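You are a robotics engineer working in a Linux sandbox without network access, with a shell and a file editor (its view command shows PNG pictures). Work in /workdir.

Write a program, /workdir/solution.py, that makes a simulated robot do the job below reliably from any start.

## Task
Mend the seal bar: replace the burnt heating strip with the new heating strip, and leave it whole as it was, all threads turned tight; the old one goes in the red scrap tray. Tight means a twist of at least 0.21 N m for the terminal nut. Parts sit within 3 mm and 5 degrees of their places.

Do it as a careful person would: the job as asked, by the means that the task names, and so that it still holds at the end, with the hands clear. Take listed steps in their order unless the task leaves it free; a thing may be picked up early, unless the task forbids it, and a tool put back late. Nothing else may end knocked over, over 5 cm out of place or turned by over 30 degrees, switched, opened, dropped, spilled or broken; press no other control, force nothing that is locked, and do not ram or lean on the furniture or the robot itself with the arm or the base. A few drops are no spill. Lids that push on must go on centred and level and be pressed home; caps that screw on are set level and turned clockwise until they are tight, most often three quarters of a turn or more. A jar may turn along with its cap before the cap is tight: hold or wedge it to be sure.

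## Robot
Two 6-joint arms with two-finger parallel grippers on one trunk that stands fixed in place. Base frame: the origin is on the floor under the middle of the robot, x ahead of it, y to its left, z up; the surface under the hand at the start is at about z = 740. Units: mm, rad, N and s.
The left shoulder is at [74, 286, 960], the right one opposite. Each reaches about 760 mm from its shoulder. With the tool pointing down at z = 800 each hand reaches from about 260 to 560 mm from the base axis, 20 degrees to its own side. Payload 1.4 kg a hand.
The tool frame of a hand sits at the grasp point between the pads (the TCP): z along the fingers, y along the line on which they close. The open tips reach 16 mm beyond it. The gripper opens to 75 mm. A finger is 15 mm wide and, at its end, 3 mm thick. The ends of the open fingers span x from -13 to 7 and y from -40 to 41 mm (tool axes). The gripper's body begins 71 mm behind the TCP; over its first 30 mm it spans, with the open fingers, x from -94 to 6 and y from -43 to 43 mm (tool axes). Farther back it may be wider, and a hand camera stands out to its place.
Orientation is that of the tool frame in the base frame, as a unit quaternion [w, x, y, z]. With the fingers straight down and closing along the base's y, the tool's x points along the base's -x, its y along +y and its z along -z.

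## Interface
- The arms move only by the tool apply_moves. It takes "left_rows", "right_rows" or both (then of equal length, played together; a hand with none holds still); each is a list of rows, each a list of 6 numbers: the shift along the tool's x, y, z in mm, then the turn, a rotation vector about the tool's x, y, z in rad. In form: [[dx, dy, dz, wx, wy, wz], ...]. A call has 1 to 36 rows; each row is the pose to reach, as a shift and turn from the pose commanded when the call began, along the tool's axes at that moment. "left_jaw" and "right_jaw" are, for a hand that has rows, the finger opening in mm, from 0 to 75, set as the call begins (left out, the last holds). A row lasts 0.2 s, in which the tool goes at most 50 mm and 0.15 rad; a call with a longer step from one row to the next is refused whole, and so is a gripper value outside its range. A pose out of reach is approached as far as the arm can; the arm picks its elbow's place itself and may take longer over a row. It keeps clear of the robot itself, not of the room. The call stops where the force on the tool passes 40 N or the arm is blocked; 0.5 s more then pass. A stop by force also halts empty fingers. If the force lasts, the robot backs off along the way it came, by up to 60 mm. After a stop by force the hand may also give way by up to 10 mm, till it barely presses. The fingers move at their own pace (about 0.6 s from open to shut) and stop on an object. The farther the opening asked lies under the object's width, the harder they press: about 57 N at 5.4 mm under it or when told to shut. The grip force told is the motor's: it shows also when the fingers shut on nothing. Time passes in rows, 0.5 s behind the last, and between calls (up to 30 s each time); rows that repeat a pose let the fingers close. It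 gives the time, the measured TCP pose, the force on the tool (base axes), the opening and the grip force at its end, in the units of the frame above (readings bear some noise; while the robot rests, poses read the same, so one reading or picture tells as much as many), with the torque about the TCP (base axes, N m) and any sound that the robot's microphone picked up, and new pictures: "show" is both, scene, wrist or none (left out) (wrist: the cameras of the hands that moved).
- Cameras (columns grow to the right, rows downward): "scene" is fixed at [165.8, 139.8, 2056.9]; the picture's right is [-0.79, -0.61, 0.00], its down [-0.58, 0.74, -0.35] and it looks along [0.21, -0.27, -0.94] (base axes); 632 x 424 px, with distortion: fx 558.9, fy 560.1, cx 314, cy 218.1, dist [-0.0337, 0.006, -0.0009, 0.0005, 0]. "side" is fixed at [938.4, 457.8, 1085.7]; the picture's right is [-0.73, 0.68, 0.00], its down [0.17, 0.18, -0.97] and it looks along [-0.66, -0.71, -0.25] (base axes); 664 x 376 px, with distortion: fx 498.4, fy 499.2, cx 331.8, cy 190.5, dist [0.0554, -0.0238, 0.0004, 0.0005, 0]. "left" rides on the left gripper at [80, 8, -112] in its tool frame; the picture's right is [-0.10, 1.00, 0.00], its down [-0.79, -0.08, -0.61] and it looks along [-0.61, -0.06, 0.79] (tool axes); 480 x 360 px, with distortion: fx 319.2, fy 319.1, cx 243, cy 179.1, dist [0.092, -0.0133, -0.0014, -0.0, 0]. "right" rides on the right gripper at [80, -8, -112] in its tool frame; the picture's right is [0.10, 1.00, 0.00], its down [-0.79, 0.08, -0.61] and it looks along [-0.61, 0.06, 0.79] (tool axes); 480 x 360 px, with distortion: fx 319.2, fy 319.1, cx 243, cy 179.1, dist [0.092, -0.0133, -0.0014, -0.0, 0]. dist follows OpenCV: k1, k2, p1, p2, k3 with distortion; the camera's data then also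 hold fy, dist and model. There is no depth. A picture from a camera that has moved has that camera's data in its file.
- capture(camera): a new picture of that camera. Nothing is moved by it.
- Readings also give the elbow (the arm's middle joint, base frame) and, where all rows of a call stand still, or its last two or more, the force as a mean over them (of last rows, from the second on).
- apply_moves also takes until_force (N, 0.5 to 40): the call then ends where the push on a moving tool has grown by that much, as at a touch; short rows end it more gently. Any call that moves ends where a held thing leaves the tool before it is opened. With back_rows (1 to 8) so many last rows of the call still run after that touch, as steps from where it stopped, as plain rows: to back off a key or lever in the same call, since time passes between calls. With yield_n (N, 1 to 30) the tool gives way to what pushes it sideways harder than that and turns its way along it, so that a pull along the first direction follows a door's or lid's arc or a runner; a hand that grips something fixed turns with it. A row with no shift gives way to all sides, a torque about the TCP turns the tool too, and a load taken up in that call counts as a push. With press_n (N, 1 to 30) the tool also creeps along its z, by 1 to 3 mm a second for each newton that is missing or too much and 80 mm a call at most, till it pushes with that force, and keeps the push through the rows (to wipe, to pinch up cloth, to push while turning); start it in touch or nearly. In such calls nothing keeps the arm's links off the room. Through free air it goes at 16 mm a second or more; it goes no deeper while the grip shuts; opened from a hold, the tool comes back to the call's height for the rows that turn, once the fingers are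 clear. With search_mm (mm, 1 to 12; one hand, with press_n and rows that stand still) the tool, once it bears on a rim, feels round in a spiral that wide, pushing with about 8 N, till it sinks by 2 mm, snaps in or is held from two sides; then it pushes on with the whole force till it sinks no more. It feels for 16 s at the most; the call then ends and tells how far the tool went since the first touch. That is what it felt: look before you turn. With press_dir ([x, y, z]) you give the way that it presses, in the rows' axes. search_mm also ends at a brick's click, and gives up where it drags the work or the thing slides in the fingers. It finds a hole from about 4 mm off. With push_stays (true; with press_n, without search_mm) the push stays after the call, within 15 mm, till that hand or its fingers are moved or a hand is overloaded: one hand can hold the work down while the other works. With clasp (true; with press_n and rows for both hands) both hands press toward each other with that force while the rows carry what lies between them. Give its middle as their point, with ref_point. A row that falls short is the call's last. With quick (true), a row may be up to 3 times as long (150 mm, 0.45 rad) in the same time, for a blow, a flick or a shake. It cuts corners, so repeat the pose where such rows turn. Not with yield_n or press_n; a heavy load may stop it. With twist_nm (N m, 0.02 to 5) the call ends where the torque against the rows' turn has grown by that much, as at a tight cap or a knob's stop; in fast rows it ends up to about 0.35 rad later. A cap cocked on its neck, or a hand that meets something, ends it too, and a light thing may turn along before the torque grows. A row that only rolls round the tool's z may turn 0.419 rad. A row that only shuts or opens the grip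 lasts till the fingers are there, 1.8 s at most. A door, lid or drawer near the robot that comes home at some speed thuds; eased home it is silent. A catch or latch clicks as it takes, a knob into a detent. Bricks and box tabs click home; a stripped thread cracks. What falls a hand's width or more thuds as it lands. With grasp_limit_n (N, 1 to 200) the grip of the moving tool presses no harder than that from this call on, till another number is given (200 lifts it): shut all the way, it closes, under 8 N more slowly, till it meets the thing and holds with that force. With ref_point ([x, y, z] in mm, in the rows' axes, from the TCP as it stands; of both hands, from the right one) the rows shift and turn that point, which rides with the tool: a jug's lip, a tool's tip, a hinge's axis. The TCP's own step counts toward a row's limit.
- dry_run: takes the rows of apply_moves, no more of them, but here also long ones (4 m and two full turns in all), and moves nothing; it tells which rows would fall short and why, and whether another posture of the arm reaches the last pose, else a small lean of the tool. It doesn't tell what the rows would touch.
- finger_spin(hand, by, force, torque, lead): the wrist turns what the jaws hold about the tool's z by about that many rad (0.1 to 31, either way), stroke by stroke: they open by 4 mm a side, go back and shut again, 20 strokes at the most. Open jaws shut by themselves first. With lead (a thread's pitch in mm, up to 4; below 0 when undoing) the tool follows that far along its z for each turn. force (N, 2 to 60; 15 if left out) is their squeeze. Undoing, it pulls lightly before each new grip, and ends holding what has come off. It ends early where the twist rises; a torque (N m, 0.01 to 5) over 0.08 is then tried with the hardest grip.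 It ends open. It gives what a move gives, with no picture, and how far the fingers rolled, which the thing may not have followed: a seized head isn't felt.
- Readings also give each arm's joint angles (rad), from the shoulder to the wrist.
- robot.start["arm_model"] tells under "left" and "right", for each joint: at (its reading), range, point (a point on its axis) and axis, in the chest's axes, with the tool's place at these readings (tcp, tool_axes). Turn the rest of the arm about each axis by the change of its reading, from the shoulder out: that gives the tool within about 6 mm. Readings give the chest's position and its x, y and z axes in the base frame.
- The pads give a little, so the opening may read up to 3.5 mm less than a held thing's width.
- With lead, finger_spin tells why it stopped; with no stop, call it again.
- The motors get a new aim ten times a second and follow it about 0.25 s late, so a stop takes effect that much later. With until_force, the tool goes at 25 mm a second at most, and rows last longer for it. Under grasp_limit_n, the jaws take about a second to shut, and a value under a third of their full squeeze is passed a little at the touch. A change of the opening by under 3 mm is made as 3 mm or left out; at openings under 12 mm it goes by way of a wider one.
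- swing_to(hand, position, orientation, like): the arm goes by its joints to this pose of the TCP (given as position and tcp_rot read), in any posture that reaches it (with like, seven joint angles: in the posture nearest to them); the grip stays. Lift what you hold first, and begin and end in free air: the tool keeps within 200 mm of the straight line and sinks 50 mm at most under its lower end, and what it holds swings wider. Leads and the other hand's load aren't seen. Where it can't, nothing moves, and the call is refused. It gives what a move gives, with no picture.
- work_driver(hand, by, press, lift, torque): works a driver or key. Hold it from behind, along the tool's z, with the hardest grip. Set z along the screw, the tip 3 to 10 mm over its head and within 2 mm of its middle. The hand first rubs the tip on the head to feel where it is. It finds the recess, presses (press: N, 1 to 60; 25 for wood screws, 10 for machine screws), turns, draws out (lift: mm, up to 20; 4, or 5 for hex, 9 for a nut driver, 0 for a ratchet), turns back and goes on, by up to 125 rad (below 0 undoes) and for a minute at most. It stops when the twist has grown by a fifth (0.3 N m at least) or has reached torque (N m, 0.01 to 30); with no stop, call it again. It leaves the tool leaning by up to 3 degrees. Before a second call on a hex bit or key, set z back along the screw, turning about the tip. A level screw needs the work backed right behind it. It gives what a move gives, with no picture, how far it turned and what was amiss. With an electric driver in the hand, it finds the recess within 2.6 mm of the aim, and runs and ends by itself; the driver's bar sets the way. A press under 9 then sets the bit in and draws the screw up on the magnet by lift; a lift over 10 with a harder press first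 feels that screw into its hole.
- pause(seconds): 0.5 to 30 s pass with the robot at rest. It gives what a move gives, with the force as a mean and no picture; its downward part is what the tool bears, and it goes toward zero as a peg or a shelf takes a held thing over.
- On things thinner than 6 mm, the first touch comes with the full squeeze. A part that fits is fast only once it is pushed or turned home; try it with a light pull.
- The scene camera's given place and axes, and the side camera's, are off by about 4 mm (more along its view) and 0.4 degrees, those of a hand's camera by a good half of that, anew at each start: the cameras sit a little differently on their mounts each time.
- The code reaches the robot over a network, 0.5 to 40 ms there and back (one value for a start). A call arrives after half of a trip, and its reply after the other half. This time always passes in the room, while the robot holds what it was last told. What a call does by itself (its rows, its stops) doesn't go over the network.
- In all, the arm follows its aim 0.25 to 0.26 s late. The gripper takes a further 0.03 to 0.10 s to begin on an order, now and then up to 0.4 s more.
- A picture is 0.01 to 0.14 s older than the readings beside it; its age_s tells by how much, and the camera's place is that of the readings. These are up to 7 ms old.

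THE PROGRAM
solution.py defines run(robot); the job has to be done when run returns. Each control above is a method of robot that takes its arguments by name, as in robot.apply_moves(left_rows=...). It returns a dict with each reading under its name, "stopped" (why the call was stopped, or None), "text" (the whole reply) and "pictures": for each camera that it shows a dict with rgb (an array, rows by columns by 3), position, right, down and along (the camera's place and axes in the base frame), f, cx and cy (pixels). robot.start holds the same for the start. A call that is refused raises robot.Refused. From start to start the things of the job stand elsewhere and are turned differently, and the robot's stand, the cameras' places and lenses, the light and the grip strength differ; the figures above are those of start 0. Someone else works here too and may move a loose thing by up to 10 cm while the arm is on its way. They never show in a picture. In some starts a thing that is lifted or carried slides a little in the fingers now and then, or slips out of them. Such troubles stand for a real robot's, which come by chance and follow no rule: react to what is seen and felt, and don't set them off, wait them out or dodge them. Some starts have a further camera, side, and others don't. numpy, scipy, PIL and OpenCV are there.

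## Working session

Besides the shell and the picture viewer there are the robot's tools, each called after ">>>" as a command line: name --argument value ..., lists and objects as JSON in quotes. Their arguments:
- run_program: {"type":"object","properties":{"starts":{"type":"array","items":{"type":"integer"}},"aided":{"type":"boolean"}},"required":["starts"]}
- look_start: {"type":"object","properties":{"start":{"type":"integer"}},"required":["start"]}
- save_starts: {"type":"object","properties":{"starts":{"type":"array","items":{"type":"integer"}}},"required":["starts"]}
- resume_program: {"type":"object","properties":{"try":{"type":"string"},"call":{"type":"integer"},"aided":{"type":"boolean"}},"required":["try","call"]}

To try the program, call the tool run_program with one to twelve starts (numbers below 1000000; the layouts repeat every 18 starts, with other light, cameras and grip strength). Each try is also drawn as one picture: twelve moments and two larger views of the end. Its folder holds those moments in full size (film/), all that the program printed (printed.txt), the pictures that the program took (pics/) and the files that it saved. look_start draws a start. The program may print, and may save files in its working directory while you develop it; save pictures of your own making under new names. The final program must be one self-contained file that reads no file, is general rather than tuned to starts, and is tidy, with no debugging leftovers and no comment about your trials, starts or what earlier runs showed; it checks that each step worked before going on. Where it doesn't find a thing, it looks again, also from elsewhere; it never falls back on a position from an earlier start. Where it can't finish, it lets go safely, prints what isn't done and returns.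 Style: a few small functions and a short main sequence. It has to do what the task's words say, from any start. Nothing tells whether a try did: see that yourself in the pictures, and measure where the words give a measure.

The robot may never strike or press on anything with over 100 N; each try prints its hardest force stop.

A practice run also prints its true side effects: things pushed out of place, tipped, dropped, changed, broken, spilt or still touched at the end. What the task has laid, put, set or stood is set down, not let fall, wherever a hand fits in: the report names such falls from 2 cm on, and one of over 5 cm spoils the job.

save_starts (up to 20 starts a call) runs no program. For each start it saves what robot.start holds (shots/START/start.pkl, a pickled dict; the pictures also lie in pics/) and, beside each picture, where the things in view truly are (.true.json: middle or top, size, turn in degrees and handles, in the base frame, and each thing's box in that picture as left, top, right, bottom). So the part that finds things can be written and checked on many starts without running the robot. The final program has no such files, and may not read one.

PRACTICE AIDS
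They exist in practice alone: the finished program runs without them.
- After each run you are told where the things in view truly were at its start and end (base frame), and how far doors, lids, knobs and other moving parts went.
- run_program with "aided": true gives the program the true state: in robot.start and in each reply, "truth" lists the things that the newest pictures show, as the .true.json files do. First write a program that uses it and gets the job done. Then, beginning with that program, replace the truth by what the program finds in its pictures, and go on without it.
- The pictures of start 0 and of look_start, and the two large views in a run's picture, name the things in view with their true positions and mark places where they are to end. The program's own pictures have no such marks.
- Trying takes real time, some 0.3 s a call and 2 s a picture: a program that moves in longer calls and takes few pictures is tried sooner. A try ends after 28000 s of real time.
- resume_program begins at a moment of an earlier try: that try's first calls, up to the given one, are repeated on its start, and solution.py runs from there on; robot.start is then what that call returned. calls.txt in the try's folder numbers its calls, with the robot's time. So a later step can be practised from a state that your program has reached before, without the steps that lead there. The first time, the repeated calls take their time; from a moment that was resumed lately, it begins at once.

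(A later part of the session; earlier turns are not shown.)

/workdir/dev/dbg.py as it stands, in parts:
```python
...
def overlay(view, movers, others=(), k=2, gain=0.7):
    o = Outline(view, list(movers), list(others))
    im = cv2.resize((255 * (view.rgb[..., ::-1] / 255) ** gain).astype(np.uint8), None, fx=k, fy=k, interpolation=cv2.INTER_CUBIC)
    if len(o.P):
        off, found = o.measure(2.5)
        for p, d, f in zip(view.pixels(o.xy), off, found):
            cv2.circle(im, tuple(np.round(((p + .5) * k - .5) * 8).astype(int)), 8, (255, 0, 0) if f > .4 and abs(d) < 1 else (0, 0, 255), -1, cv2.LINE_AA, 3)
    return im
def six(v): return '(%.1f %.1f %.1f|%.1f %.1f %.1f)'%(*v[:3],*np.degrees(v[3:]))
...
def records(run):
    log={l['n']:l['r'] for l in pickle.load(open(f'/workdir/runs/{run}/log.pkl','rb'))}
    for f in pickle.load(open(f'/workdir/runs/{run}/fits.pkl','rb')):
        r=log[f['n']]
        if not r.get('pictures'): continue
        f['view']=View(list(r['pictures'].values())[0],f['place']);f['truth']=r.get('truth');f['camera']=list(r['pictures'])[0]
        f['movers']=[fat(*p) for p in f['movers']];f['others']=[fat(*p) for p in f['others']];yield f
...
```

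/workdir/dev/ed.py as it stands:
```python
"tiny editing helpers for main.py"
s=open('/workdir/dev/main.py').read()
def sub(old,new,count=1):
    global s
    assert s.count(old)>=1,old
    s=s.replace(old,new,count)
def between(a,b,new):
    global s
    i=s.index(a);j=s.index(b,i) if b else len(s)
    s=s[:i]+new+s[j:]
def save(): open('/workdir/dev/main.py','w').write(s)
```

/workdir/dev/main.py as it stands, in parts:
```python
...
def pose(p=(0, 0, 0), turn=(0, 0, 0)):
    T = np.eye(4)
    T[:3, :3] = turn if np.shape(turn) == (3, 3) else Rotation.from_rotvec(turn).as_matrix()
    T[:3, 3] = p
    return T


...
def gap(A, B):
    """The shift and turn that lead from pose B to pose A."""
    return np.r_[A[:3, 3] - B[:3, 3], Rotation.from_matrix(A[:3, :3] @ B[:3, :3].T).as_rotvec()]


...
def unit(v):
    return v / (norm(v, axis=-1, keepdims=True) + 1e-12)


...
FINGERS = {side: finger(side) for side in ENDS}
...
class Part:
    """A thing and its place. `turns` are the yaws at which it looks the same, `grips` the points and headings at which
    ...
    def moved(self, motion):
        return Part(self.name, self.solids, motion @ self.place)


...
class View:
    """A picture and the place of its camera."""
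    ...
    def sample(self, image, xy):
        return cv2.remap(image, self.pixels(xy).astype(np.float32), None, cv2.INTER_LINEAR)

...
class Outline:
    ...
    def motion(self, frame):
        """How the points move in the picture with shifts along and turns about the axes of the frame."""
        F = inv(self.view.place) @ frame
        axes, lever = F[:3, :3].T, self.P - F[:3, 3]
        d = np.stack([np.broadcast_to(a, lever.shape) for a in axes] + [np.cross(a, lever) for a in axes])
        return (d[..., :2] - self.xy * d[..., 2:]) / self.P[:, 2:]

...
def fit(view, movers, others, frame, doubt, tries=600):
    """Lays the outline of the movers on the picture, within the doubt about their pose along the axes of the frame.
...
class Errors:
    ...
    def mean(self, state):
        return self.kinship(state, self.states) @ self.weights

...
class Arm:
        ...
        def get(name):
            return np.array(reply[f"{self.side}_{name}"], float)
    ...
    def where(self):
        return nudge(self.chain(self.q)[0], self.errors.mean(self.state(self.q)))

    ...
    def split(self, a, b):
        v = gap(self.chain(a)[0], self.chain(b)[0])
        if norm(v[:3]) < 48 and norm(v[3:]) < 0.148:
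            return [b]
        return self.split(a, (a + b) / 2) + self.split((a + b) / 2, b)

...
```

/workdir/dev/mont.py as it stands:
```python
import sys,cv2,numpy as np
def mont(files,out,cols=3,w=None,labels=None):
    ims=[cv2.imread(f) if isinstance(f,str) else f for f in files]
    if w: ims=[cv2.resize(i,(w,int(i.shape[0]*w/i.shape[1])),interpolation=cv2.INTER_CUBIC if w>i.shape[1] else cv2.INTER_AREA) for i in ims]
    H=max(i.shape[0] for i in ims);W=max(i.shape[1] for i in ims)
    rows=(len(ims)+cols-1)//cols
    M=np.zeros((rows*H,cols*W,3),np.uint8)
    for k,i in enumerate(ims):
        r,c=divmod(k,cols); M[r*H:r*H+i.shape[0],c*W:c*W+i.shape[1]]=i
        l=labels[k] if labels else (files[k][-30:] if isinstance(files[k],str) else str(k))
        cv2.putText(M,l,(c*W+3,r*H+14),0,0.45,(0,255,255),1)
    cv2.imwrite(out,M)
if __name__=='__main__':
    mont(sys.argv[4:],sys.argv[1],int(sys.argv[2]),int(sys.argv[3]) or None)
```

View /workdir/view/m.png

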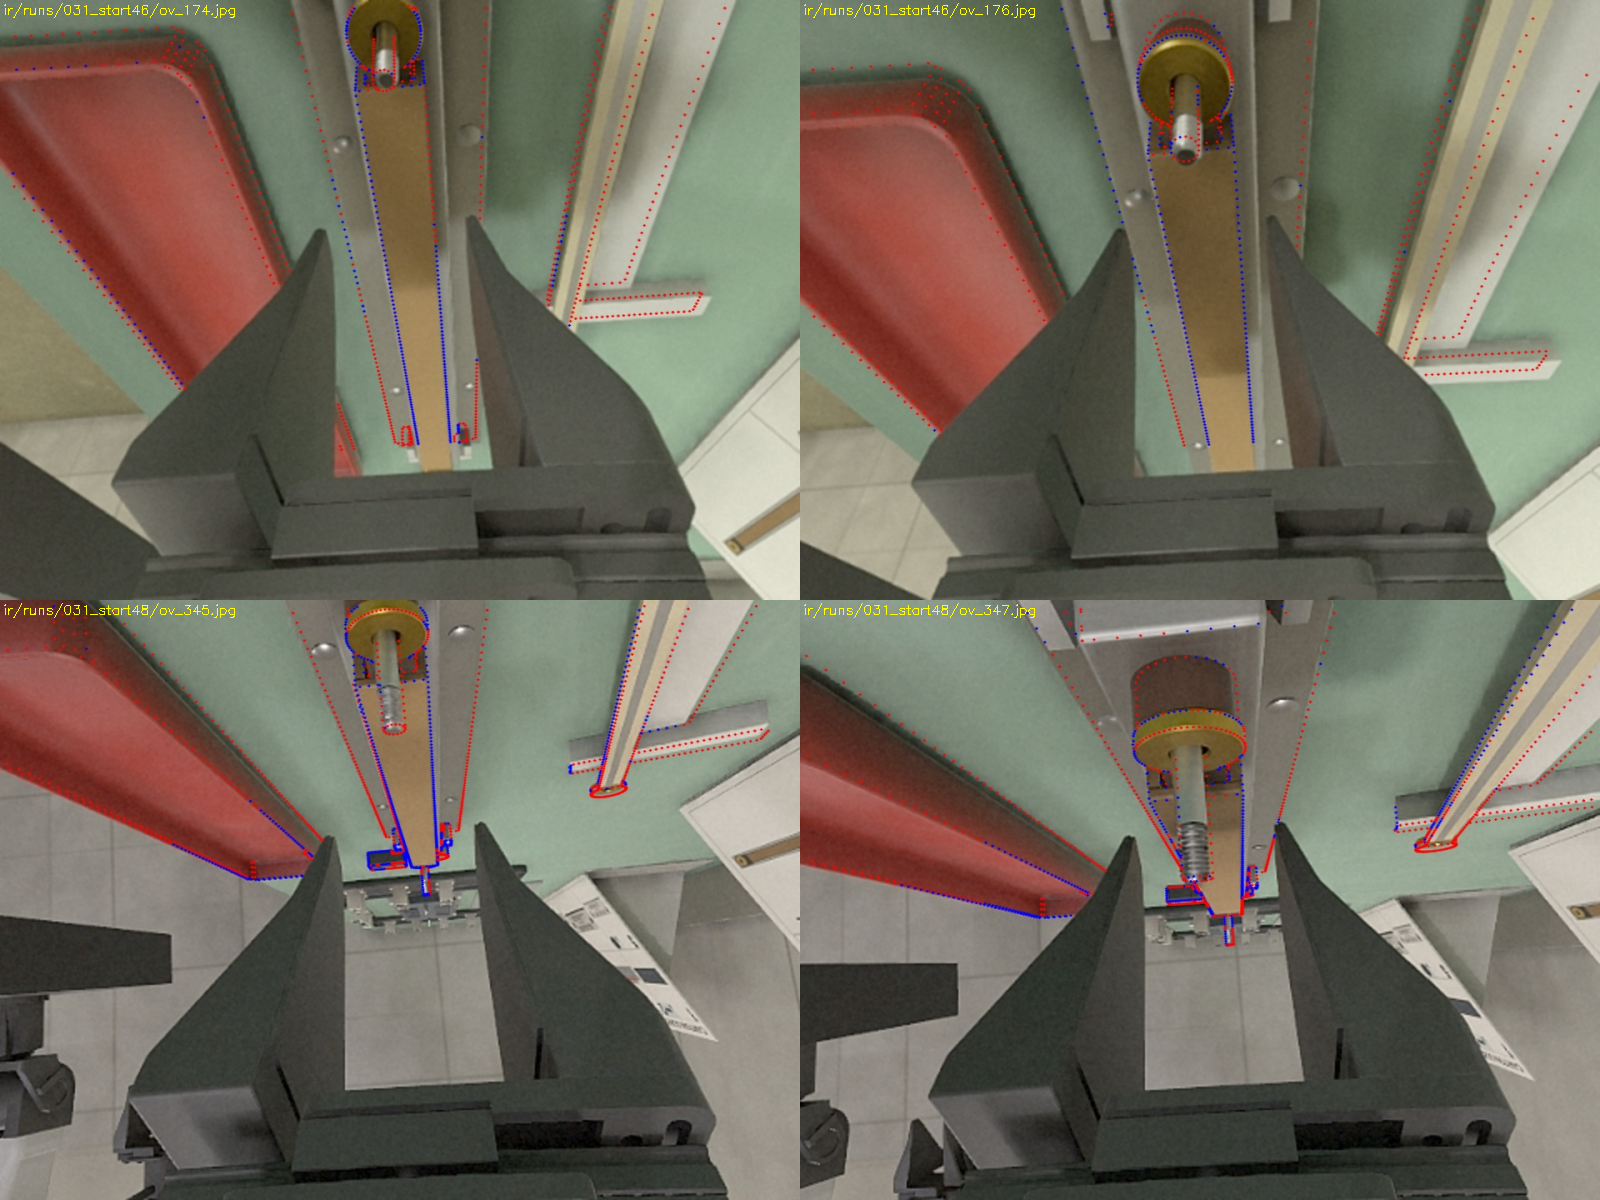

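```bash
cd /workdir/dev && echo == 51;  grep -n -B12 -A22 "held thing left" /workdir/runs/031_start51/dbg.txt | grep -v "^.*    move" | cut -c1-260 | head -60; grep -h "t=\|DONE" /workdir/runs/031_start36/dbg.txt | tr '\n' ';'
```

```text
== 51
111-  look 119  | jig 0.83 arm(0.5 -0.3 -0.2|-0.0 -0.0 0.1) | seal bar 0.63 1.0 0.0 0.0 -0.1° | terminal  0.76 1.3 0.2 0.1 -0.0° | end clamp 0.45 0.4 1.2 0.0 0.2°
112-  truth [('new heati', [596.0, -240.0, 756.0], -127.0, 0), ('non-stick', [475.0, -170.0, 775.0], -135.0, 0), ('end clamp', [581.0, -63.0, 787.0], -135.0, 0), ('end clamp', [368.0, -276.0, 787.0], 45.0, 0), ('terminal ', [290.0, -179.0, 748.0], 166.0, 0), (
113-STEP 4 lay it aside n=119 t=0
114-  plan 0.1s right lean 0 grip [-1.2  0.  21.2] to [ 450. -340.  740.] -0
115-  look 121  | jig 0.89 arm(0.6 0.2 -0.1|0.0 -0.1 -0.1) | seal bar 0.86 0.9 0.1 0.0 -0.0° | terminal  0.75 -0.2 0.4 -0.3 0.0°
116-  look 123  | jig 0.86 arm(-0.1 -0.0 -0.1|0.0 -0.0 -0.1) | seal bar 0.83 1.0 0.2 0.0 -0.0° | terminal  0.77 0.0 0.0 -0.1 0.0°
120-  look 127  | jig 0.88 arm(0.4 -0.1 0.0|0.0 -0.1 -0.0) | seal bar 0.86 1.0 0.2 0.0 0.0° | load 0.55 0.60 (0.4 0.2 0.1|0.0 -0.1 -0.0) at [-157.6    0.3   88.2]
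121:  !! 128 stopped in row 3 (right hand): the held thing left the tool; the commanded pose is now the measured one [('stopped in row 3 (right hand)', 'the held thing left the tool; the commanded pose is now the measured one')]
122:  MISHAP 128 stopped in row 3 (right hand): the held thing left the tool; the commanded pose is now the measured one move<goto<put<transfer<park
124-  search terminal nut 0.39 [ 516.5 -348.9  799.8] 8.7
125-  search terminal nut 0.39 [ 516.6 -349.   799.8] 8.7
126-  search terminal nut 0.39 [ 516.5 -349.   799.8] 8.7
127-  MISHAP 137 the terminal nut is not to be seen find<relocate<persist
128-  relocated terminal nut [ 374.1 -291.1  799.8] -0
129-  plan 0.1s right lean 0 grip [-1.2  0.  21.2] to [ 450. -340.  740.] -0
130-  MISHAP 140 the terminal nut is not seen at its place look<approach<take<transfer<park
131-  look 140  | jig 0.90 arm(0.2 0.4 0.2|0.1 -0.0 0.1) | seal bar 0.86 1.0 0.1 0.0 -0.0° | terminal  0.01
133-  search terminal nut 0.72 [ 310.7 -173.6  799.8] 26.3
134-  search terminal nut 0.37 [ 375.4 -161.3  756. ] 52.8
135-  search terminal nut 0.38 [ 375.2 -161.2  756. ] 52.8
136-  search terminal nut 0.37 [ 375.3 -161.2  756. ] 52.8
137-  MISHAP 150 the terminal nut is not to be seen find<relocate<persist
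138-  relocated terminal nut [ 310.7 -173.6  756. ] 26
139-  truth [('new heati', [596.0, -240.0, 756.0], -127.0, 0), ('non-stick', [475.0, -170.0, 775.0], -135.0, 0), ('end clamp', [581.0, -63.0, 787.0], -135.0, 0), ('end clamp', [368.0, -276.0, 787.0], 45.0, 0), ('terminal ', [290.0, -179.0, 748.0], 166.0, 0), (
140-STEP 5 take off a clamp n=150 t=0
141-  plan 0.1s right lean 38 grip [ 8.8 -0.  17.3] to [ 450. -400.  740.] 180
142-  fingers 0.86 (0.0 0.0 0.1|-0.0 0.0 0.0)
143-  look 153  | jig 0.84 arm(7.1 -9.4 5.6|-1.7 -0.5 -1.0) | seal bar 0.81 1.0 0.1 0.0 0.0°
144-  look 155  | jig 0.55 arm(-4.2 0.6 -5.2|0.0 0.9 0.4) | seal bar 0.57 0.5 0.1 0.0 -0.1° | end clamp 0.74 0.4 0.0 0.0 0.7°
STEP 0 find the parts n=0 t=0;STEP 1 unscrew a nut n=3 t=0;STEP 2 lay it aside n=52 t=0;STEP 3 unscrew a nut n=68 t=0;STEP 4 lay it aside n=115 t=0;STEP 5 take off a clamp n=130 t=0;STEP 6 take off a clamp n=146 t=0;STEP 7 take off the cover n=162 t=0;STEP 8 scrap the burnt strip n=178 t=0;STEP 9 fit the new strip n=195 t=0;STEP 10 put the cover back n=219 t=0;STEP 11 put a clamp back n=246 t=0;STEP 12 put a clamp back n=265 t=0;STEP 13 put a nut back n=288 t=0;STEP 14 tighten it n=307 t=0;STEP 15 put a nut back n=400 t=0;STEP 16 tighten it n=427 t=0;DONE;
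```

```bash
cd /workdir/dev && for s in 36 39 42; do echo == $s; grep -E "STEP|MISHAP|face|plan|end clamp 0.*\|.*end clamp|terminal.*end clamp 0" /workdir/runs/031_start$s/dbg.txt | grep -v truth | sed -e 's/ | jig.*| terminal/ terminal/' | cut -c1-130 | awk '/^STEP/{printf "\n%s %s:", $2,$3; next} {gsub(/^ +/,""); printf " [%s]", $0}' ; echo; done
```

```text
== 36

0 find:
1 unscrew: [face right lean 30 19] [look 52  terminal  0.56 0.2 0.2 -0.9 -0.0° | end clamp 0.78 -0.8 0.6 0.0 -2.7°]
2 lay: [plan 0.1s right lean 22 grip [-4.4  0.  20.6] to [ 570. -310.  740.] -0]
3 unscrew: [face right lean 0 19] [look 115  terminal  0.74 0.4 0.2 0.9 0.0° | end clamp 0.43 0.9 0.7 0.0 -1.2°]
4 lay: [plan 0.1s right lean 0 grip [-1.2  0.  21.2] to [ 270. -370.  740.] -45]
5 take: [plan 0.1s right lean 22 grip [ 6.4 -0.  18.1] to [ 450. -400.  740.] 180]
6 take: [plan 0.1s right lean 0 grip [ 0.8  0.  18.7] to [ 270. -430.  740.] -45]
7 take: [plan 0.0s right lean 0 grip [-121.2    0.    18.7] to [ 561.8 -268.8  754. ] 48]
8 scrap: [plan 0.0s right lean 0 grip [38.8  0.  11.7] to [377.1 -70.1 745. ] 41]
9 fit: [plan 0.0s right lean 0 grip [-135.2    0.    10.7] to [ 439.3 -202.9  776. ] 45]
10 put: [plan 0.0s right lean 0 grip [-121.2    0.    18.7] to [ 438.7 -202.7  767. ] 45]
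11 put: [plan 0.0s right lean 22 grip [ 6.4 -0.  18.1] to [550.5 -91.1 780. ] -135]
12 put: [plan 0.0s right lean 0 grip [ 0.8  0.  18.7] to [ 327.5 -314.5  780. ] 45]
13 put: [plan 0.1s right lean 22 grip [-4.4  0.  20.6] to [550.6 -91.2 794. ] 15]
14 tighten: [face right lean 30 19] [look 355  terminal  0.69 -0.0 -0.1 -0.1 0.0° | end clamp 0.73 -0.3 0.3 0.0 21.0°] [MISHAP 355 the clamp has turned under the nut tighten<persist] [face right lean 30 19] [look 369  terminal  0.57 0.1 -0.3 -0.0 -0.0° | end clamp 0.58 -0.0 0.8 0.0 1.2°] [plan 0.0s right lean 30 grip [ 7.6 -0.  17.7] to [550.3 -91.3 780. ] -135] [face right lean 30 19] [look 400  terminal  0.66 0.1 -0.4 -0.8 -0.0° | end clamp 0.62 -0.6 -1.1 0.0 0.0°]
15 put: [plan 0.0s right lean 0 grip [-1.2  0.  21.2] to [ 327.3 -314.4  794. ] -15]
16 tighten: [face right lean 0 19] [look 474  terminal  0.71 0.6 -0.1 0.5 -0.0° | end clamp 0.55 0.6 0.3 0.0 -0.9°]
== 39

0 find:
1 unscrew: [face right lean 12 19] [look 52  terminal  0.56 -0.3 -0.2 -0.3 0.0° | end clamp 0.47 -0.2 0.5 0.0 -3.5°]
2 lay: [plan 0.3s right lean 22 grip [-4.4  0.  20.6] to [510. -10. 740.] 45]
3 unscrew: [face right lean 0 19] [look 114  terminal  0.76 1.0 -0.0 -0.1 0.0° | end clamp 0.46 0.4 1.0 0.0 2.0°]
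4 lay: [plan 0.1s right lean 0 grip [-1.2  0.  21.2] to [ 270. -430.  740.] -45]
5 take: [plan 0.3s right lean 22 grip [ 6.4 -0.  18.1] to [ 570. -130.  740.] 180]
6 take: [plan 0.0s right lean 0 grip [ 0.8  0.  18.7] to [ 270. -520.  740.] -45]
7 take: [plan 0.0s right lean 0 grip [-121.2    0.    18.7] to [ 460.5 -324.4  754. ] 41]
8 scrap: [plan 0.1s right lean 0 grip [98.8  0.  11.7] to [ 298.4 -125.8  745. ] 37]
9 fit: [plan 0.0s right lean 0 grip [-135.2    0.    10.7] to [ 372.4 -215.3  776. ] 45]
10 put: [plan 0.0s right lean 0 grip [-121.2    0.    18.7] to [ 371.5 -215.6  767. ] 45]
11 put: [plan 0.0s right lean 22 grip [ 6.4 -0.  18.1] to [ 483.9 -103.9  780. ] -135]
12 put: [plan 0.0s right lean 0 grip [ 0.8  0.  18.7] to [ 259.4 -325.7  780. ] 45]
13 put: [plan 0.1s right lean 22 grip [-4.4  0.  20.6] to [ 484.  -103.8  794. ] 15]
14 tighten: [face right lean 12 19] [look 358  terminal  0.55 0.1 -0.7 -0.6 -0.0° | end clamp 0.57 -0.9 -1.0 0.0 10.9°] [MISHAP 358 the clamp has turned under the nut tighten<persist] [face right lean 12 19] [look 372  terminal  0.64 0.0 0.1 0.3 0.0° | end clamp 0.50 -0.3 1.4 -0.0 2.3°] [plan 0.0s right lean 12 grip [ 5.  -0.  18.4] to [ 483.6 -104.   780. ] -135] [face right lean 12 19] [look 400  terminal  0.62 0.3 -0.5 -0.7 0.0° | end clamp 0.51 -0.3 -0.8 0.0 0.5°]
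15 put: [plan 0.0s right lean 0 grip [-1.2  0.  21.2] to [ 260.1 -327.3  794. ] -15]
16 tighten: [face right lean 0 19] [look 467  terminal  0.69 -0.0 -0.5 0.7 0.0° | end clamp 0.52 0.5 -0.3 0.0 -0.0°]
== 42

0 find:
1 unscrew: [face right lean 45 11] [look 78  terminal  0.42 -0.4 0.2 0.5 -0.0° | end clamp 0.63 -0.1 1.6 0.0 -0.4°]
2 lay: [plan 0.2s right lean 45 grip [-7.9  0.  19.4] to [ 630. -280.  740.] -0]
3 unscrew: [face right lean 0 19] [look 140  terminal  0.80 0.8 0.3 -0.3 -0.0° | end clamp 0.48 0.2 0.6 0.0 1.3°]
4 lay: [plan 0.1s right lean 0 grip [-1.2  0.  21.2] to [ 360. -310.  740.] -0]
5 take: [plan 0.1s right lean 45 grip [ 9.9 -0.  16.9] to [ 600. -340.  740.] 180]
6 take: [plan 0.0s right lean 0 grip [ 0.8  0.  18.7] to [ 330. -190.  740.] -0]
7 take: [plan 0.0s right lean 0 grip [-121.2    0.    18.7] to [ 582.  -277.5  754. ] 48]
8 scrap: [plan 0.0s right lean 12 grip [-43.    0.   11.4] to [461.    9.6 745. ] 44]
9 fit: [plan 0.0s right lean 0 grip [-135.2    0.    10.7] to [ 514.7 -132.4  776. ] 45]
10 put: [plan 0.0s right lean 0 grip [-121.2    0.    18.7] to [ 513.9 -131.9  767. ] 45]
11 put: [plan 0.0s right lean 45 grip [ 9.9 -0.  16.9] to [625.2 -20.  780. ] -135]
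12 put: [plan 0.0s right lean 0 grip [ 0.8  0.  18.7] to [ 402.4 -243.5  780. ] 45]
13 put: [plan 0.1s right lean 45 grip [-7.9  0.  19.4] to [625.7 -19.5 794. ] 15]
14 tighten: [face right lean 45 11] [look 403  terminal  0.57 0.1 -0.3 0.6 0.0° | end clamp 0.67 -0.4 0.3 0.0 -5.3°] [MISHAP 403 the clamp has turned under the nut tighten<persist] [face right lean 45 11] [look 419  terminal  0.40 -0.6 -0.2 0.2 -0.0° | end clamp 0.69 -0.7 0.2 0.0 -0.6°] [plan 0.0s right lean 45 grip [ 9.9 -0.  16.9] to [625.2 -19.7 780. ] -135] [face right lean 45 11] [look 449  terminal  0.57 -0.3 -0.3 -0.5 0.0° | end clamp 0.70 -0.7 -0.6 0.0 1.2°]
15 put: [plan 0.1s right lean 0 grip [-1.2  0.  21.2] to [ 403.2 -244.3  794. ] 15]
16 tighten: [face right lean 0 19] [look 517  terminal  0.80 -0.1 -0.1 0.4 -0.0° | end clamp 0.62 0.1 -0.2 0.0 0.0°]
```

```bash
cd /workdir/dev && python3 - <<'X'
import pickle,numpy as np
L=pickle.load(open('/workdir/runs/031_start51/log.pkl','rb'))
for l in L:
    r=l['r']
    if 124<=l['n']<=133:
        if l['call']=='apply_moves': print(l['n'],r['t'],r['right_position'],r['right_opening'],r['right_grasp_force'],r['right_ft_force'],len(l['kw'].get('right_rows',[])),[x for x in r['text'].split('\n') if not x.startswith(('left','right','chest','t:'))])
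    if r.get('pictures') and 124<=l['n']<=141: print(l['n'],[(t['centre'],t['yaw'],t['tilt']) for t in r['truth'] if t['name']=='terminal nut'])
X
ls /workdir/runs/031_start51/pics | head -40 | tr '\n' ' '
```

```text
124 426.2 [365.0, -281.0, 819.0] 44.2 0.0 [0.2, -0.8, 1.7] 4 []
125 427.1 [364.7, -281.1, 818.1] 26.7 54.1 [0.9, -0.1, 2.3] 1 []
126 428.7 [364.9, -280.9, 846.6] 26.7 54.2 [0.1, -0.4, -2.0] 5 []
127 [([290.0, -179.0, 748.0], 166.0, 0), ([364.0, -282.0, 836.0], 171.0, 0)]
128 431.1 [441.3, -332.1, 849.7] 0.0 41.4 [0.4, -0.2, -0.5] 3 ['heard: thud', 'stopped in row 3 (right hand): the held thing left the tool; the commanded pose is now the measured one']
129 432.3 [441.3, -332.0, 849.6] 45.2 0.1 [-0.1, 0.8, -0.2] 1 []
130 436.1 [75.3, -476.6, 1002.9] 45.2 0.0 [0.2, 2.2, -2.5] 16 []
131 [([290.0, -179.0, 748.0], 166.0, 0), ([613.0, -144.0, 748.0], 74.0, 180)]
132 438.5 [75.2, -476.7, 1002.8] 45.2 0.1 [0.8, 2.0, -1.6] 0 []
133 440.5 [193.0, -417.1, 1001.0] 45.2 0.0 [1.3, -0.5, 0.0] 7 []
134 [([290.0, -179.0, 748.0], 166.0, 0), ([613.0, -144.0, 748.0], 74.0, 180)]
137 [([290.0, -179.0, 748.0], 166.0, 0), ([613.0, -144.0, 748.0], 74.0, 180)]
140 [([290.0, -179.0, 748.0], 166.0, 0), ([613.0, -144.0, 748.0], 74.0, 180)]
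000_left.json 000_left.png 000_right.json 000_right.png 000_scene.json 000_scene.png 000_side.json 000_side.png 004_scene.json 004_scene.png 008_right.json 008_right.png 011_right.json 011_right.png 013_right.json 013_right.png 016_right.json 016_right.png 018_right.json 018_right.png 079_right.json 079_right.png 082_right.json 082_right.png 084_right.json 084_right.png 089_right.json 089_right.png 092_right.json 092_right.png 097_right.json 097_right.png 100_right.json 100_right.png 102_right.json 102_right.png 104_right.json 104_right.png 107_right.json 107_right.png 
```

```bash
cd /workdir/dev && cat > t25.py <<'X'
import sys,time
from dbg import *
import dbg
fit0=main.fit.__closure__
run=sys.argv[1];ns=[int(a) for a in sys.argv[2:]]
dbg.R=None
for f in records(run):
    if f['n'] in ns and f['movers'][0].name=='jig':
        frame,doubt=f['args'][:2]
        print(f['n'],'share %.2f'%f['result'][1],'doubt',np.sqrt(np.diag(doubt))*[1,1,1,57,57,57],six(gap(f['result'][0]@frame,frame)))
        best=None
        for k,tries in ((1,600),(1,4000),(4,4000),(16,4000),(16,20000)):
            t=time.time();m,sh,info=main.fit(f['view'],f['movers'],f['others'],frame,doubt*k,tries)
            print('   x%d %d: %.2f'%(k,tries,sh),six(gap(m@frame,frame)),'%.1fs'%(time.time()-t))
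            if best is None or sh>best[0]: best=sh,m
        cv2.imwrite(f'/workdir/view/o_{f["n"]}.jpg',overlay(f['view'],[p.moved(best[1]) for p in f['movers']],f['others']))
X
python3 t25.py 031_start46 174 176 192; python3 t25.py 031_start48 345 347; python3 mont.py /workdir/view/m.png 2 800 /workdir/view/o_17[46].jpg /workdir/view/o_34[57].jpg
```

```text
174 share 0.38 doubt [1.8 1.8 1.5 0.5 0.5 0.5] (2.1 1.6 1.7|0.1 -0.2 1.4)
   x1 600: 0.38 (2.1 1.6 1.7|0.1 -0.2 1.4) 0.3s
   x1 4000: 0.37 (2.1 1.6 1.7|0.1 -0.2 1.4) 0.4s
   x4 4000: 0.37 (2.4 1.9 2.2|0.2 0.0 1.6) 0.3s
   x16 4000: 0.26 (2.9 3.3 3.8|-0.3 0.4 1.4) 0.3s
   x16 20000: 0.26 (2.9 3.3 3.8|-0.2 0.4 1.4) 1.2s
176 share 0.35 doubt [1.8 1.7 1.5 0.5 0.4 0.5] (0.2 0.0 3.7|-0.1 -0.4 0.2)
   x1 600: 0.35 (0.2 0.0 3.7|-0.1 -0.4 0.2) 0.2s
   x1 4000: 0.35 (0.2 0.0 3.7|-0.1 -0.4 0.2) 0.4s
   x4 4000: 0.35 (0.1 0.3 4.2|-0.3 -0.5 0.2) 0.3s
   x16 4000: 0.35 (0.1 0.3 4.2|-0.5 -0.6 0.3) 0.3s
   x16 20000: 0.35 (0.1 0.4 4.2|-0.5 -0.6 0.3) 1.3s
192 share 0.21 doubt [4.5 3.7 4.2 0.9 1.  0.9] (-0.7 -0.3 8.0|0.1 0.4 0.1)
   x1 600: 0.21 (-0.7 -0.3 8.0|0.1 0.4 0.1) 0.2s
   x1 4000: 0.21 (-0.7 -0.3 8.0|0.1 0.4 0.1) 0.3s
   x4 4000: 0.24 (0.1 -0.3 8.6|0.3 0.8 0.2) 0.3s
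   x16 4000: 0.24 (0.3 -0.3 8.8|0.4 1.0 0.2) 0.3s
   x16 20000: 0.24 (0.3 -0.2 8.8|0.4 1.0 0.2) 1.2s
345 share 0.43 doubt [3.2 2.6 3.7 0.7 1.  0.6] (-0.7 -1.7 -0.0|-0.3 0.2 -0.2)
   x1 600: 0.43 (-0.7 -1.7 -0.0|-0.3 0.2 -0.2) 0.2s
   x1 4000: 0.43 (-0.7 -1.7 -0.1|-0.3 0.2 -0.2) 0.3s
   x4 4000: 0.43 (-0.6 -2.3 -0.4|-0.4 0.3 -0.2) 0.3s
   x16 4000: 0.43 (-0.6 -2.5 -0.6|-0.4 0.4 -0.2) 0.3s
   x16 20000: 0.44 (-0.6 -2.6 -0.7|-0.4 0.4 -0.2) 1.2s
347 share 0.39 doubt [2.2 2.1 2.1 0.5 0.7 0.5] (-0.4 0.1 0.4|0.1 0.2 -0.0)
   x1 600: 0.39 (-0.4 0.1 0.4|0.1 0.2 -0.0) 0.2s
   x1 4000: 0.39 (-0.4 0.0 0.4|0.1 0.2 -0.0) 0.3s
   x4 4000: 0.39 (-0.4 0.2 0.4|0.1 0.2 -0.1) 0.3s
   x16 4000: 0.39 (-0.4 0.2 0.4|0.1 0.2 -0.1) 0.3s
   x16 20000: 0.39 (-0.4 0.2 0.4|0.1 0.2 -0.1) 1.2s
```

View /workdir/view/m.png

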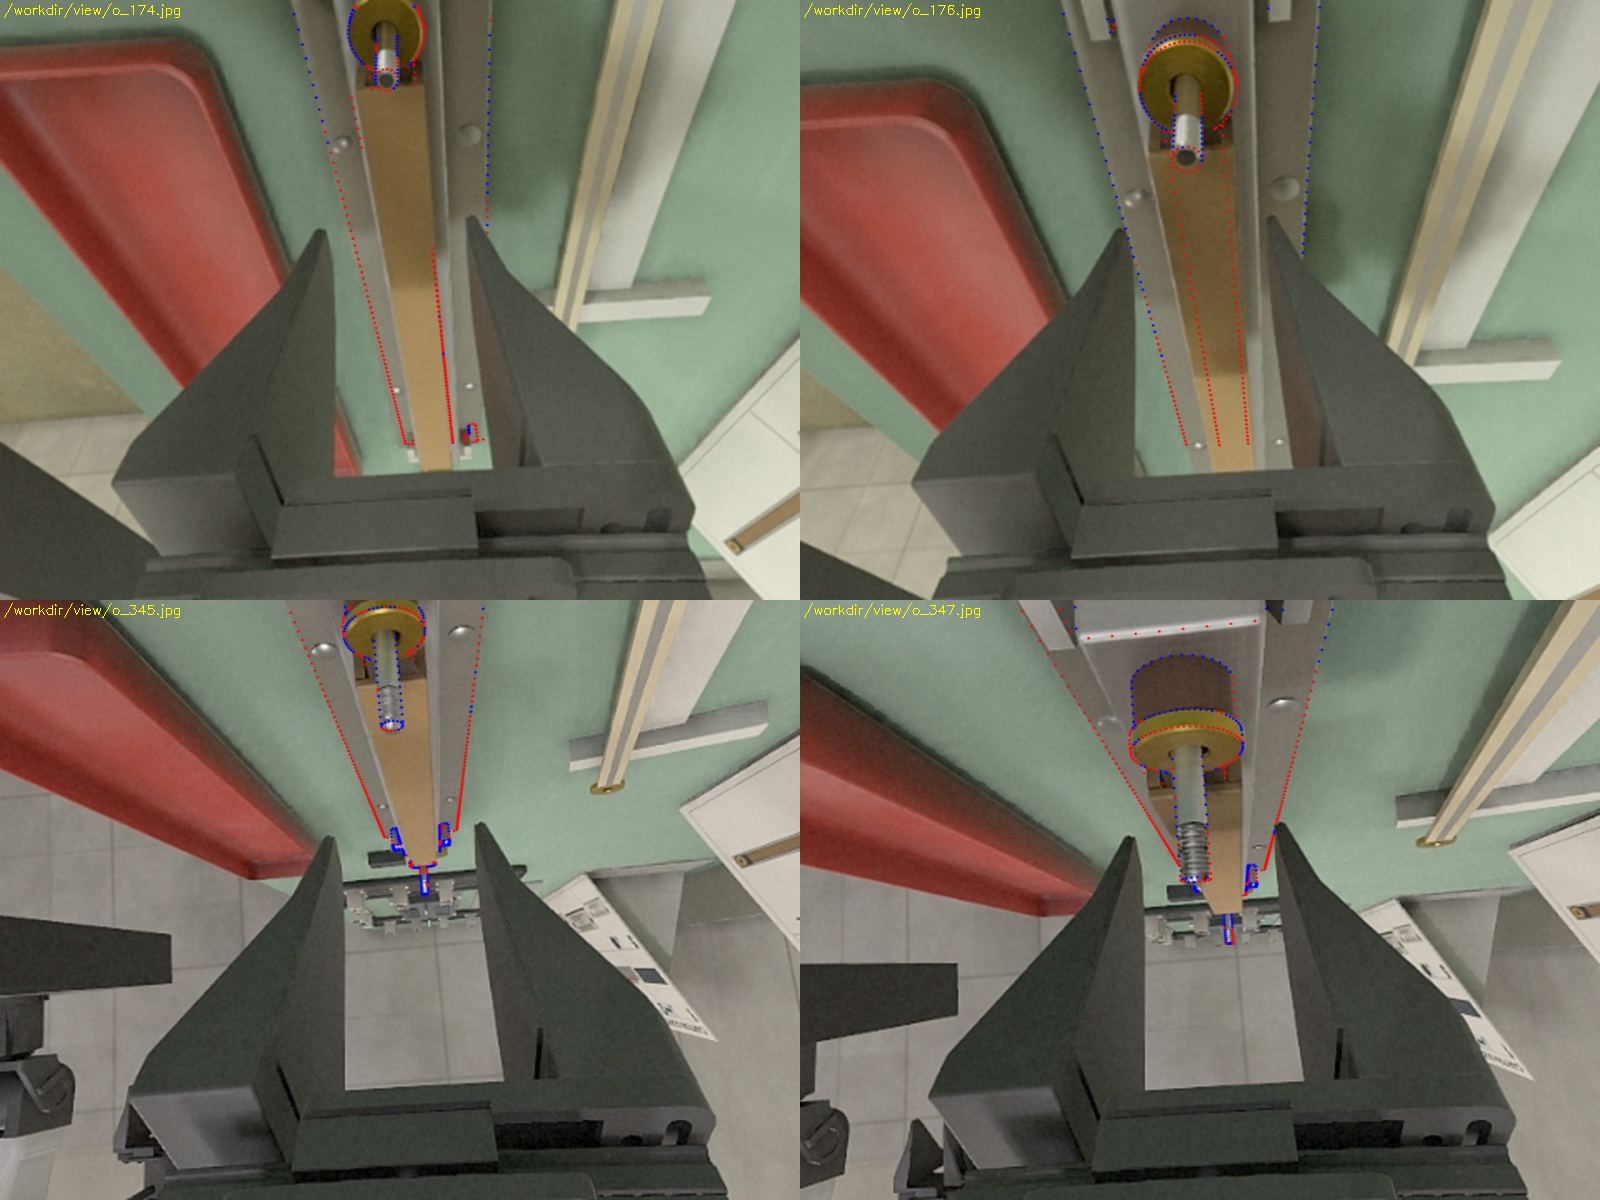

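```bash
cd /workdir/dev && cp main.py main_v3.py && cat > mkbench.py <<'X'
"collects fits of hand pictures into a light benchmark file"
import sys,glob,os
from dbg import *
import dbg
out=[]
for run in sys.argv[2:]:
    log={l['n']:l['r'] for l in pickle.load(open(f'/workdir/runs/{run}/log.pkl','rb'))}
    seen=set()
    for f in pickle.load(open(f'/workdir/runs/{run}/fits.pkl','rb')):
        r=log[f['n']]
        if not r.get('pictures') or 'scene' in r['pictures']: continue
        f['run']=run;f['pic']=list(r['pictures'].values())[0];f['truth']=r.get('truth');out.append(f)
pickle.dump(out,open(sys.argv[1],'wb'));print(len(out))
X
python3 mkbench.py /tmp/b31.pkl 031_start{36,37,39,41,42,46,48,51}
cat > bench.py <<'X'
"bench.py module kind step: shares of true and of false fits, and how well a fit comes back from a disturbed start"
import sys,pickle,importlib,time,numpy as np
from multiprocessing import Pool
import cv2;cv2.setNumThreads(1)
M=importlib.import_module(sys.argv[1]);kinds=sys.argv[2].split(',');step=int(sys.argv[3])
SOLIDS={'jig':'JIG','seal bar':'BAR','scrap tray':'TRAY','strip rest':'REST','new strip':'NEW_STRIP','burnt strip':'OLD_STRIP','cover':'COVER','end clamp':'CLAMP','terminal nut':'NUT','palm':'PALM'}
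def fat(name,place): return M.Part(name,M.FINGERS[1 if name[-1]=='+' else -1] if name.startswith('finger') else getattr(M,SOLIDS[name]),place)
D=pickle.load(open(sys.argv[4] if len(sys.argv)>4 else '/tmp/b31.pkl','rb'))
def one(i):
    f=D[i];v=M.View(f['pic'],f['place']);mv=[fat(*p) for p in f['movers']];ot=[fat(*p) for p in f['others']];frame,doubt=f['args'][:2]
    rng=np.random.default_rng(i);m,sh,info=M.fit(v,mv,ot,frame,doubt,600)
    L=np.linalg.cholesky(doubt);x=L@rng.normal(size=6)*1.2;d=frame@M.pose(x[:3],x[3:])@M.inv(frame)@m
    m2,sh2,_=M.fit(v,[p.moved(d) for p in mv],ot,frame,doubt,600);back=M.gap(m2@d@frame,m@frame)
    x=rng.normal(size=3)*[1,1,0];x*=(16+3*np.sqrt(doubt[0,0]))/np.linalg.norm(x);d=M.pose(x)@m
    m3,sh3,_=M.fit(v,[p.moved(d) for p in mv],ot,frame,doubt,600)
    if np.linalg.norm(M.gap(m3@d@frame,m@frame)[:3])<5: sh3=0
    return f['run'][-2:],f['n'],sh,sh3,np.linalg.norm(back[:3]),M.gap(m@frame,frame),f['result'][1]
if __name__=='__main__':
  for kind in kinds:
    I=[i for i,f in enumerate(D) if f['movers'][0][0].startswith(kind) and (f['args'][2:]or(600,))[0]!=1000 and np.diag(f['args'][1])[0]>0.1][::step];t=time.time()
    with Pool(2) as p: R=p.map(one,I)
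    sh,fa,back=(np.array([r[k] for r in R]) for k in (2,3,4))
    q=lambda a,ps:' '.join('%.2f'%x for x in np.percentile(a,ps))
    print(kind,len(R),'true 1/5/25/50%:',q(sh,[1,5,25,50]),'| false 50/90/99%:',q(fa,[50,90,99]),'| back 50/90/97%:',q(back,[50,90,97]),'| %.0fs'%(time.time()-t))
    print('   worst',[(r[0],r[1],round(float(r[2]),2)) for r in sorted(R,key=lambda r:r[2])[:7]])
    pickle.dump(R,open(f'/tmp/res_{sys.argv[1]}_{kind}.pkl','wb'))
X
python3 - <<'X'
from ed import *
between("        change = tones[2] - tones[1]\n","    def motion(self, frame)",'''        change = tones[2] - tones[1]
        keep = (depth[0] > P[:, 2] - 0.3) & (change.any(1) | (norm(np.cross(normal[1], normal[2]), axis=1) > 0.7))
        brighter = change.mean(1, keepdims=True)
        unsure = np.abs(brighter) < 0.45    # gloss and shade may make either side the brighter one
        seek, either = unit(change - np.where(unsure, 1, 0.8) * brighter), 0.6 * unsure[:, 0]
        contrast = 0.6 * (seek * change).sum(1) + 0.2 * either
        weight = np.minimum(norm(step, axis=1) / 5, 1) * np.minimum(contrast / 0.25, 1)
        self.view, self.P, self.xy, self.across, self.weight = view, P[keep], xy[keep], across[keep], weight[keep]
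        self.seek, self.either = np.float32(seek / contrast[:, None])[keep], np.float32(either / contrast)[keep]

    def match(self, xy, blur, pick=slice(None)):
        """How much of the expected change the picture has at xy (guesses by points by 2)."""
        across = np.float32(self.across[pick])
        slope = sum(self.view.sample(image, xy) * across[:, [k]] for k, image in enumerate(self.view.slope(blur)))
        return np.einsum("hnc,nc->hn", slope, self.seek[pick]) + np.abs(slope @ np.full(3, 1 / 3, "f")) * self.either[pick]

''')
save()
X
python3 bench.py main_v3 jig 4; python3 bench.py main jig 4
```

```text
1781
jig 137 true 1/5/25/50%: 0.00 0.00 0.59 0.68 | false 50/90/99%: 0.18 0.55 0.77 | back 50/90/97%: 0.92 2.52 4.06 | 81s
   worst [('36', 142, 0.0), ('36', 248, 0.0), ('36', 297, 0.0), ('39', 157, 0.0), ('39', 254, 0.0), ('39', 294, 0.0), ('42', 271, 0.0)]
jig 137 true 1/5/25/50%: 0.00 0.00 0.63 0.71 | false 50/90/99%: 0.23 0.55 0.74 | back 50/90/97%: 0.81 2.48 6.19 | 83s
   worst [('36', 142, 0.0), ('36', 248, 0.0), ('36', 297, 0.0), ('39', 157, 0.0), ('39', 254, 0.0), ('39', 294, 0.0), ('42', 271, 0.0)]
```

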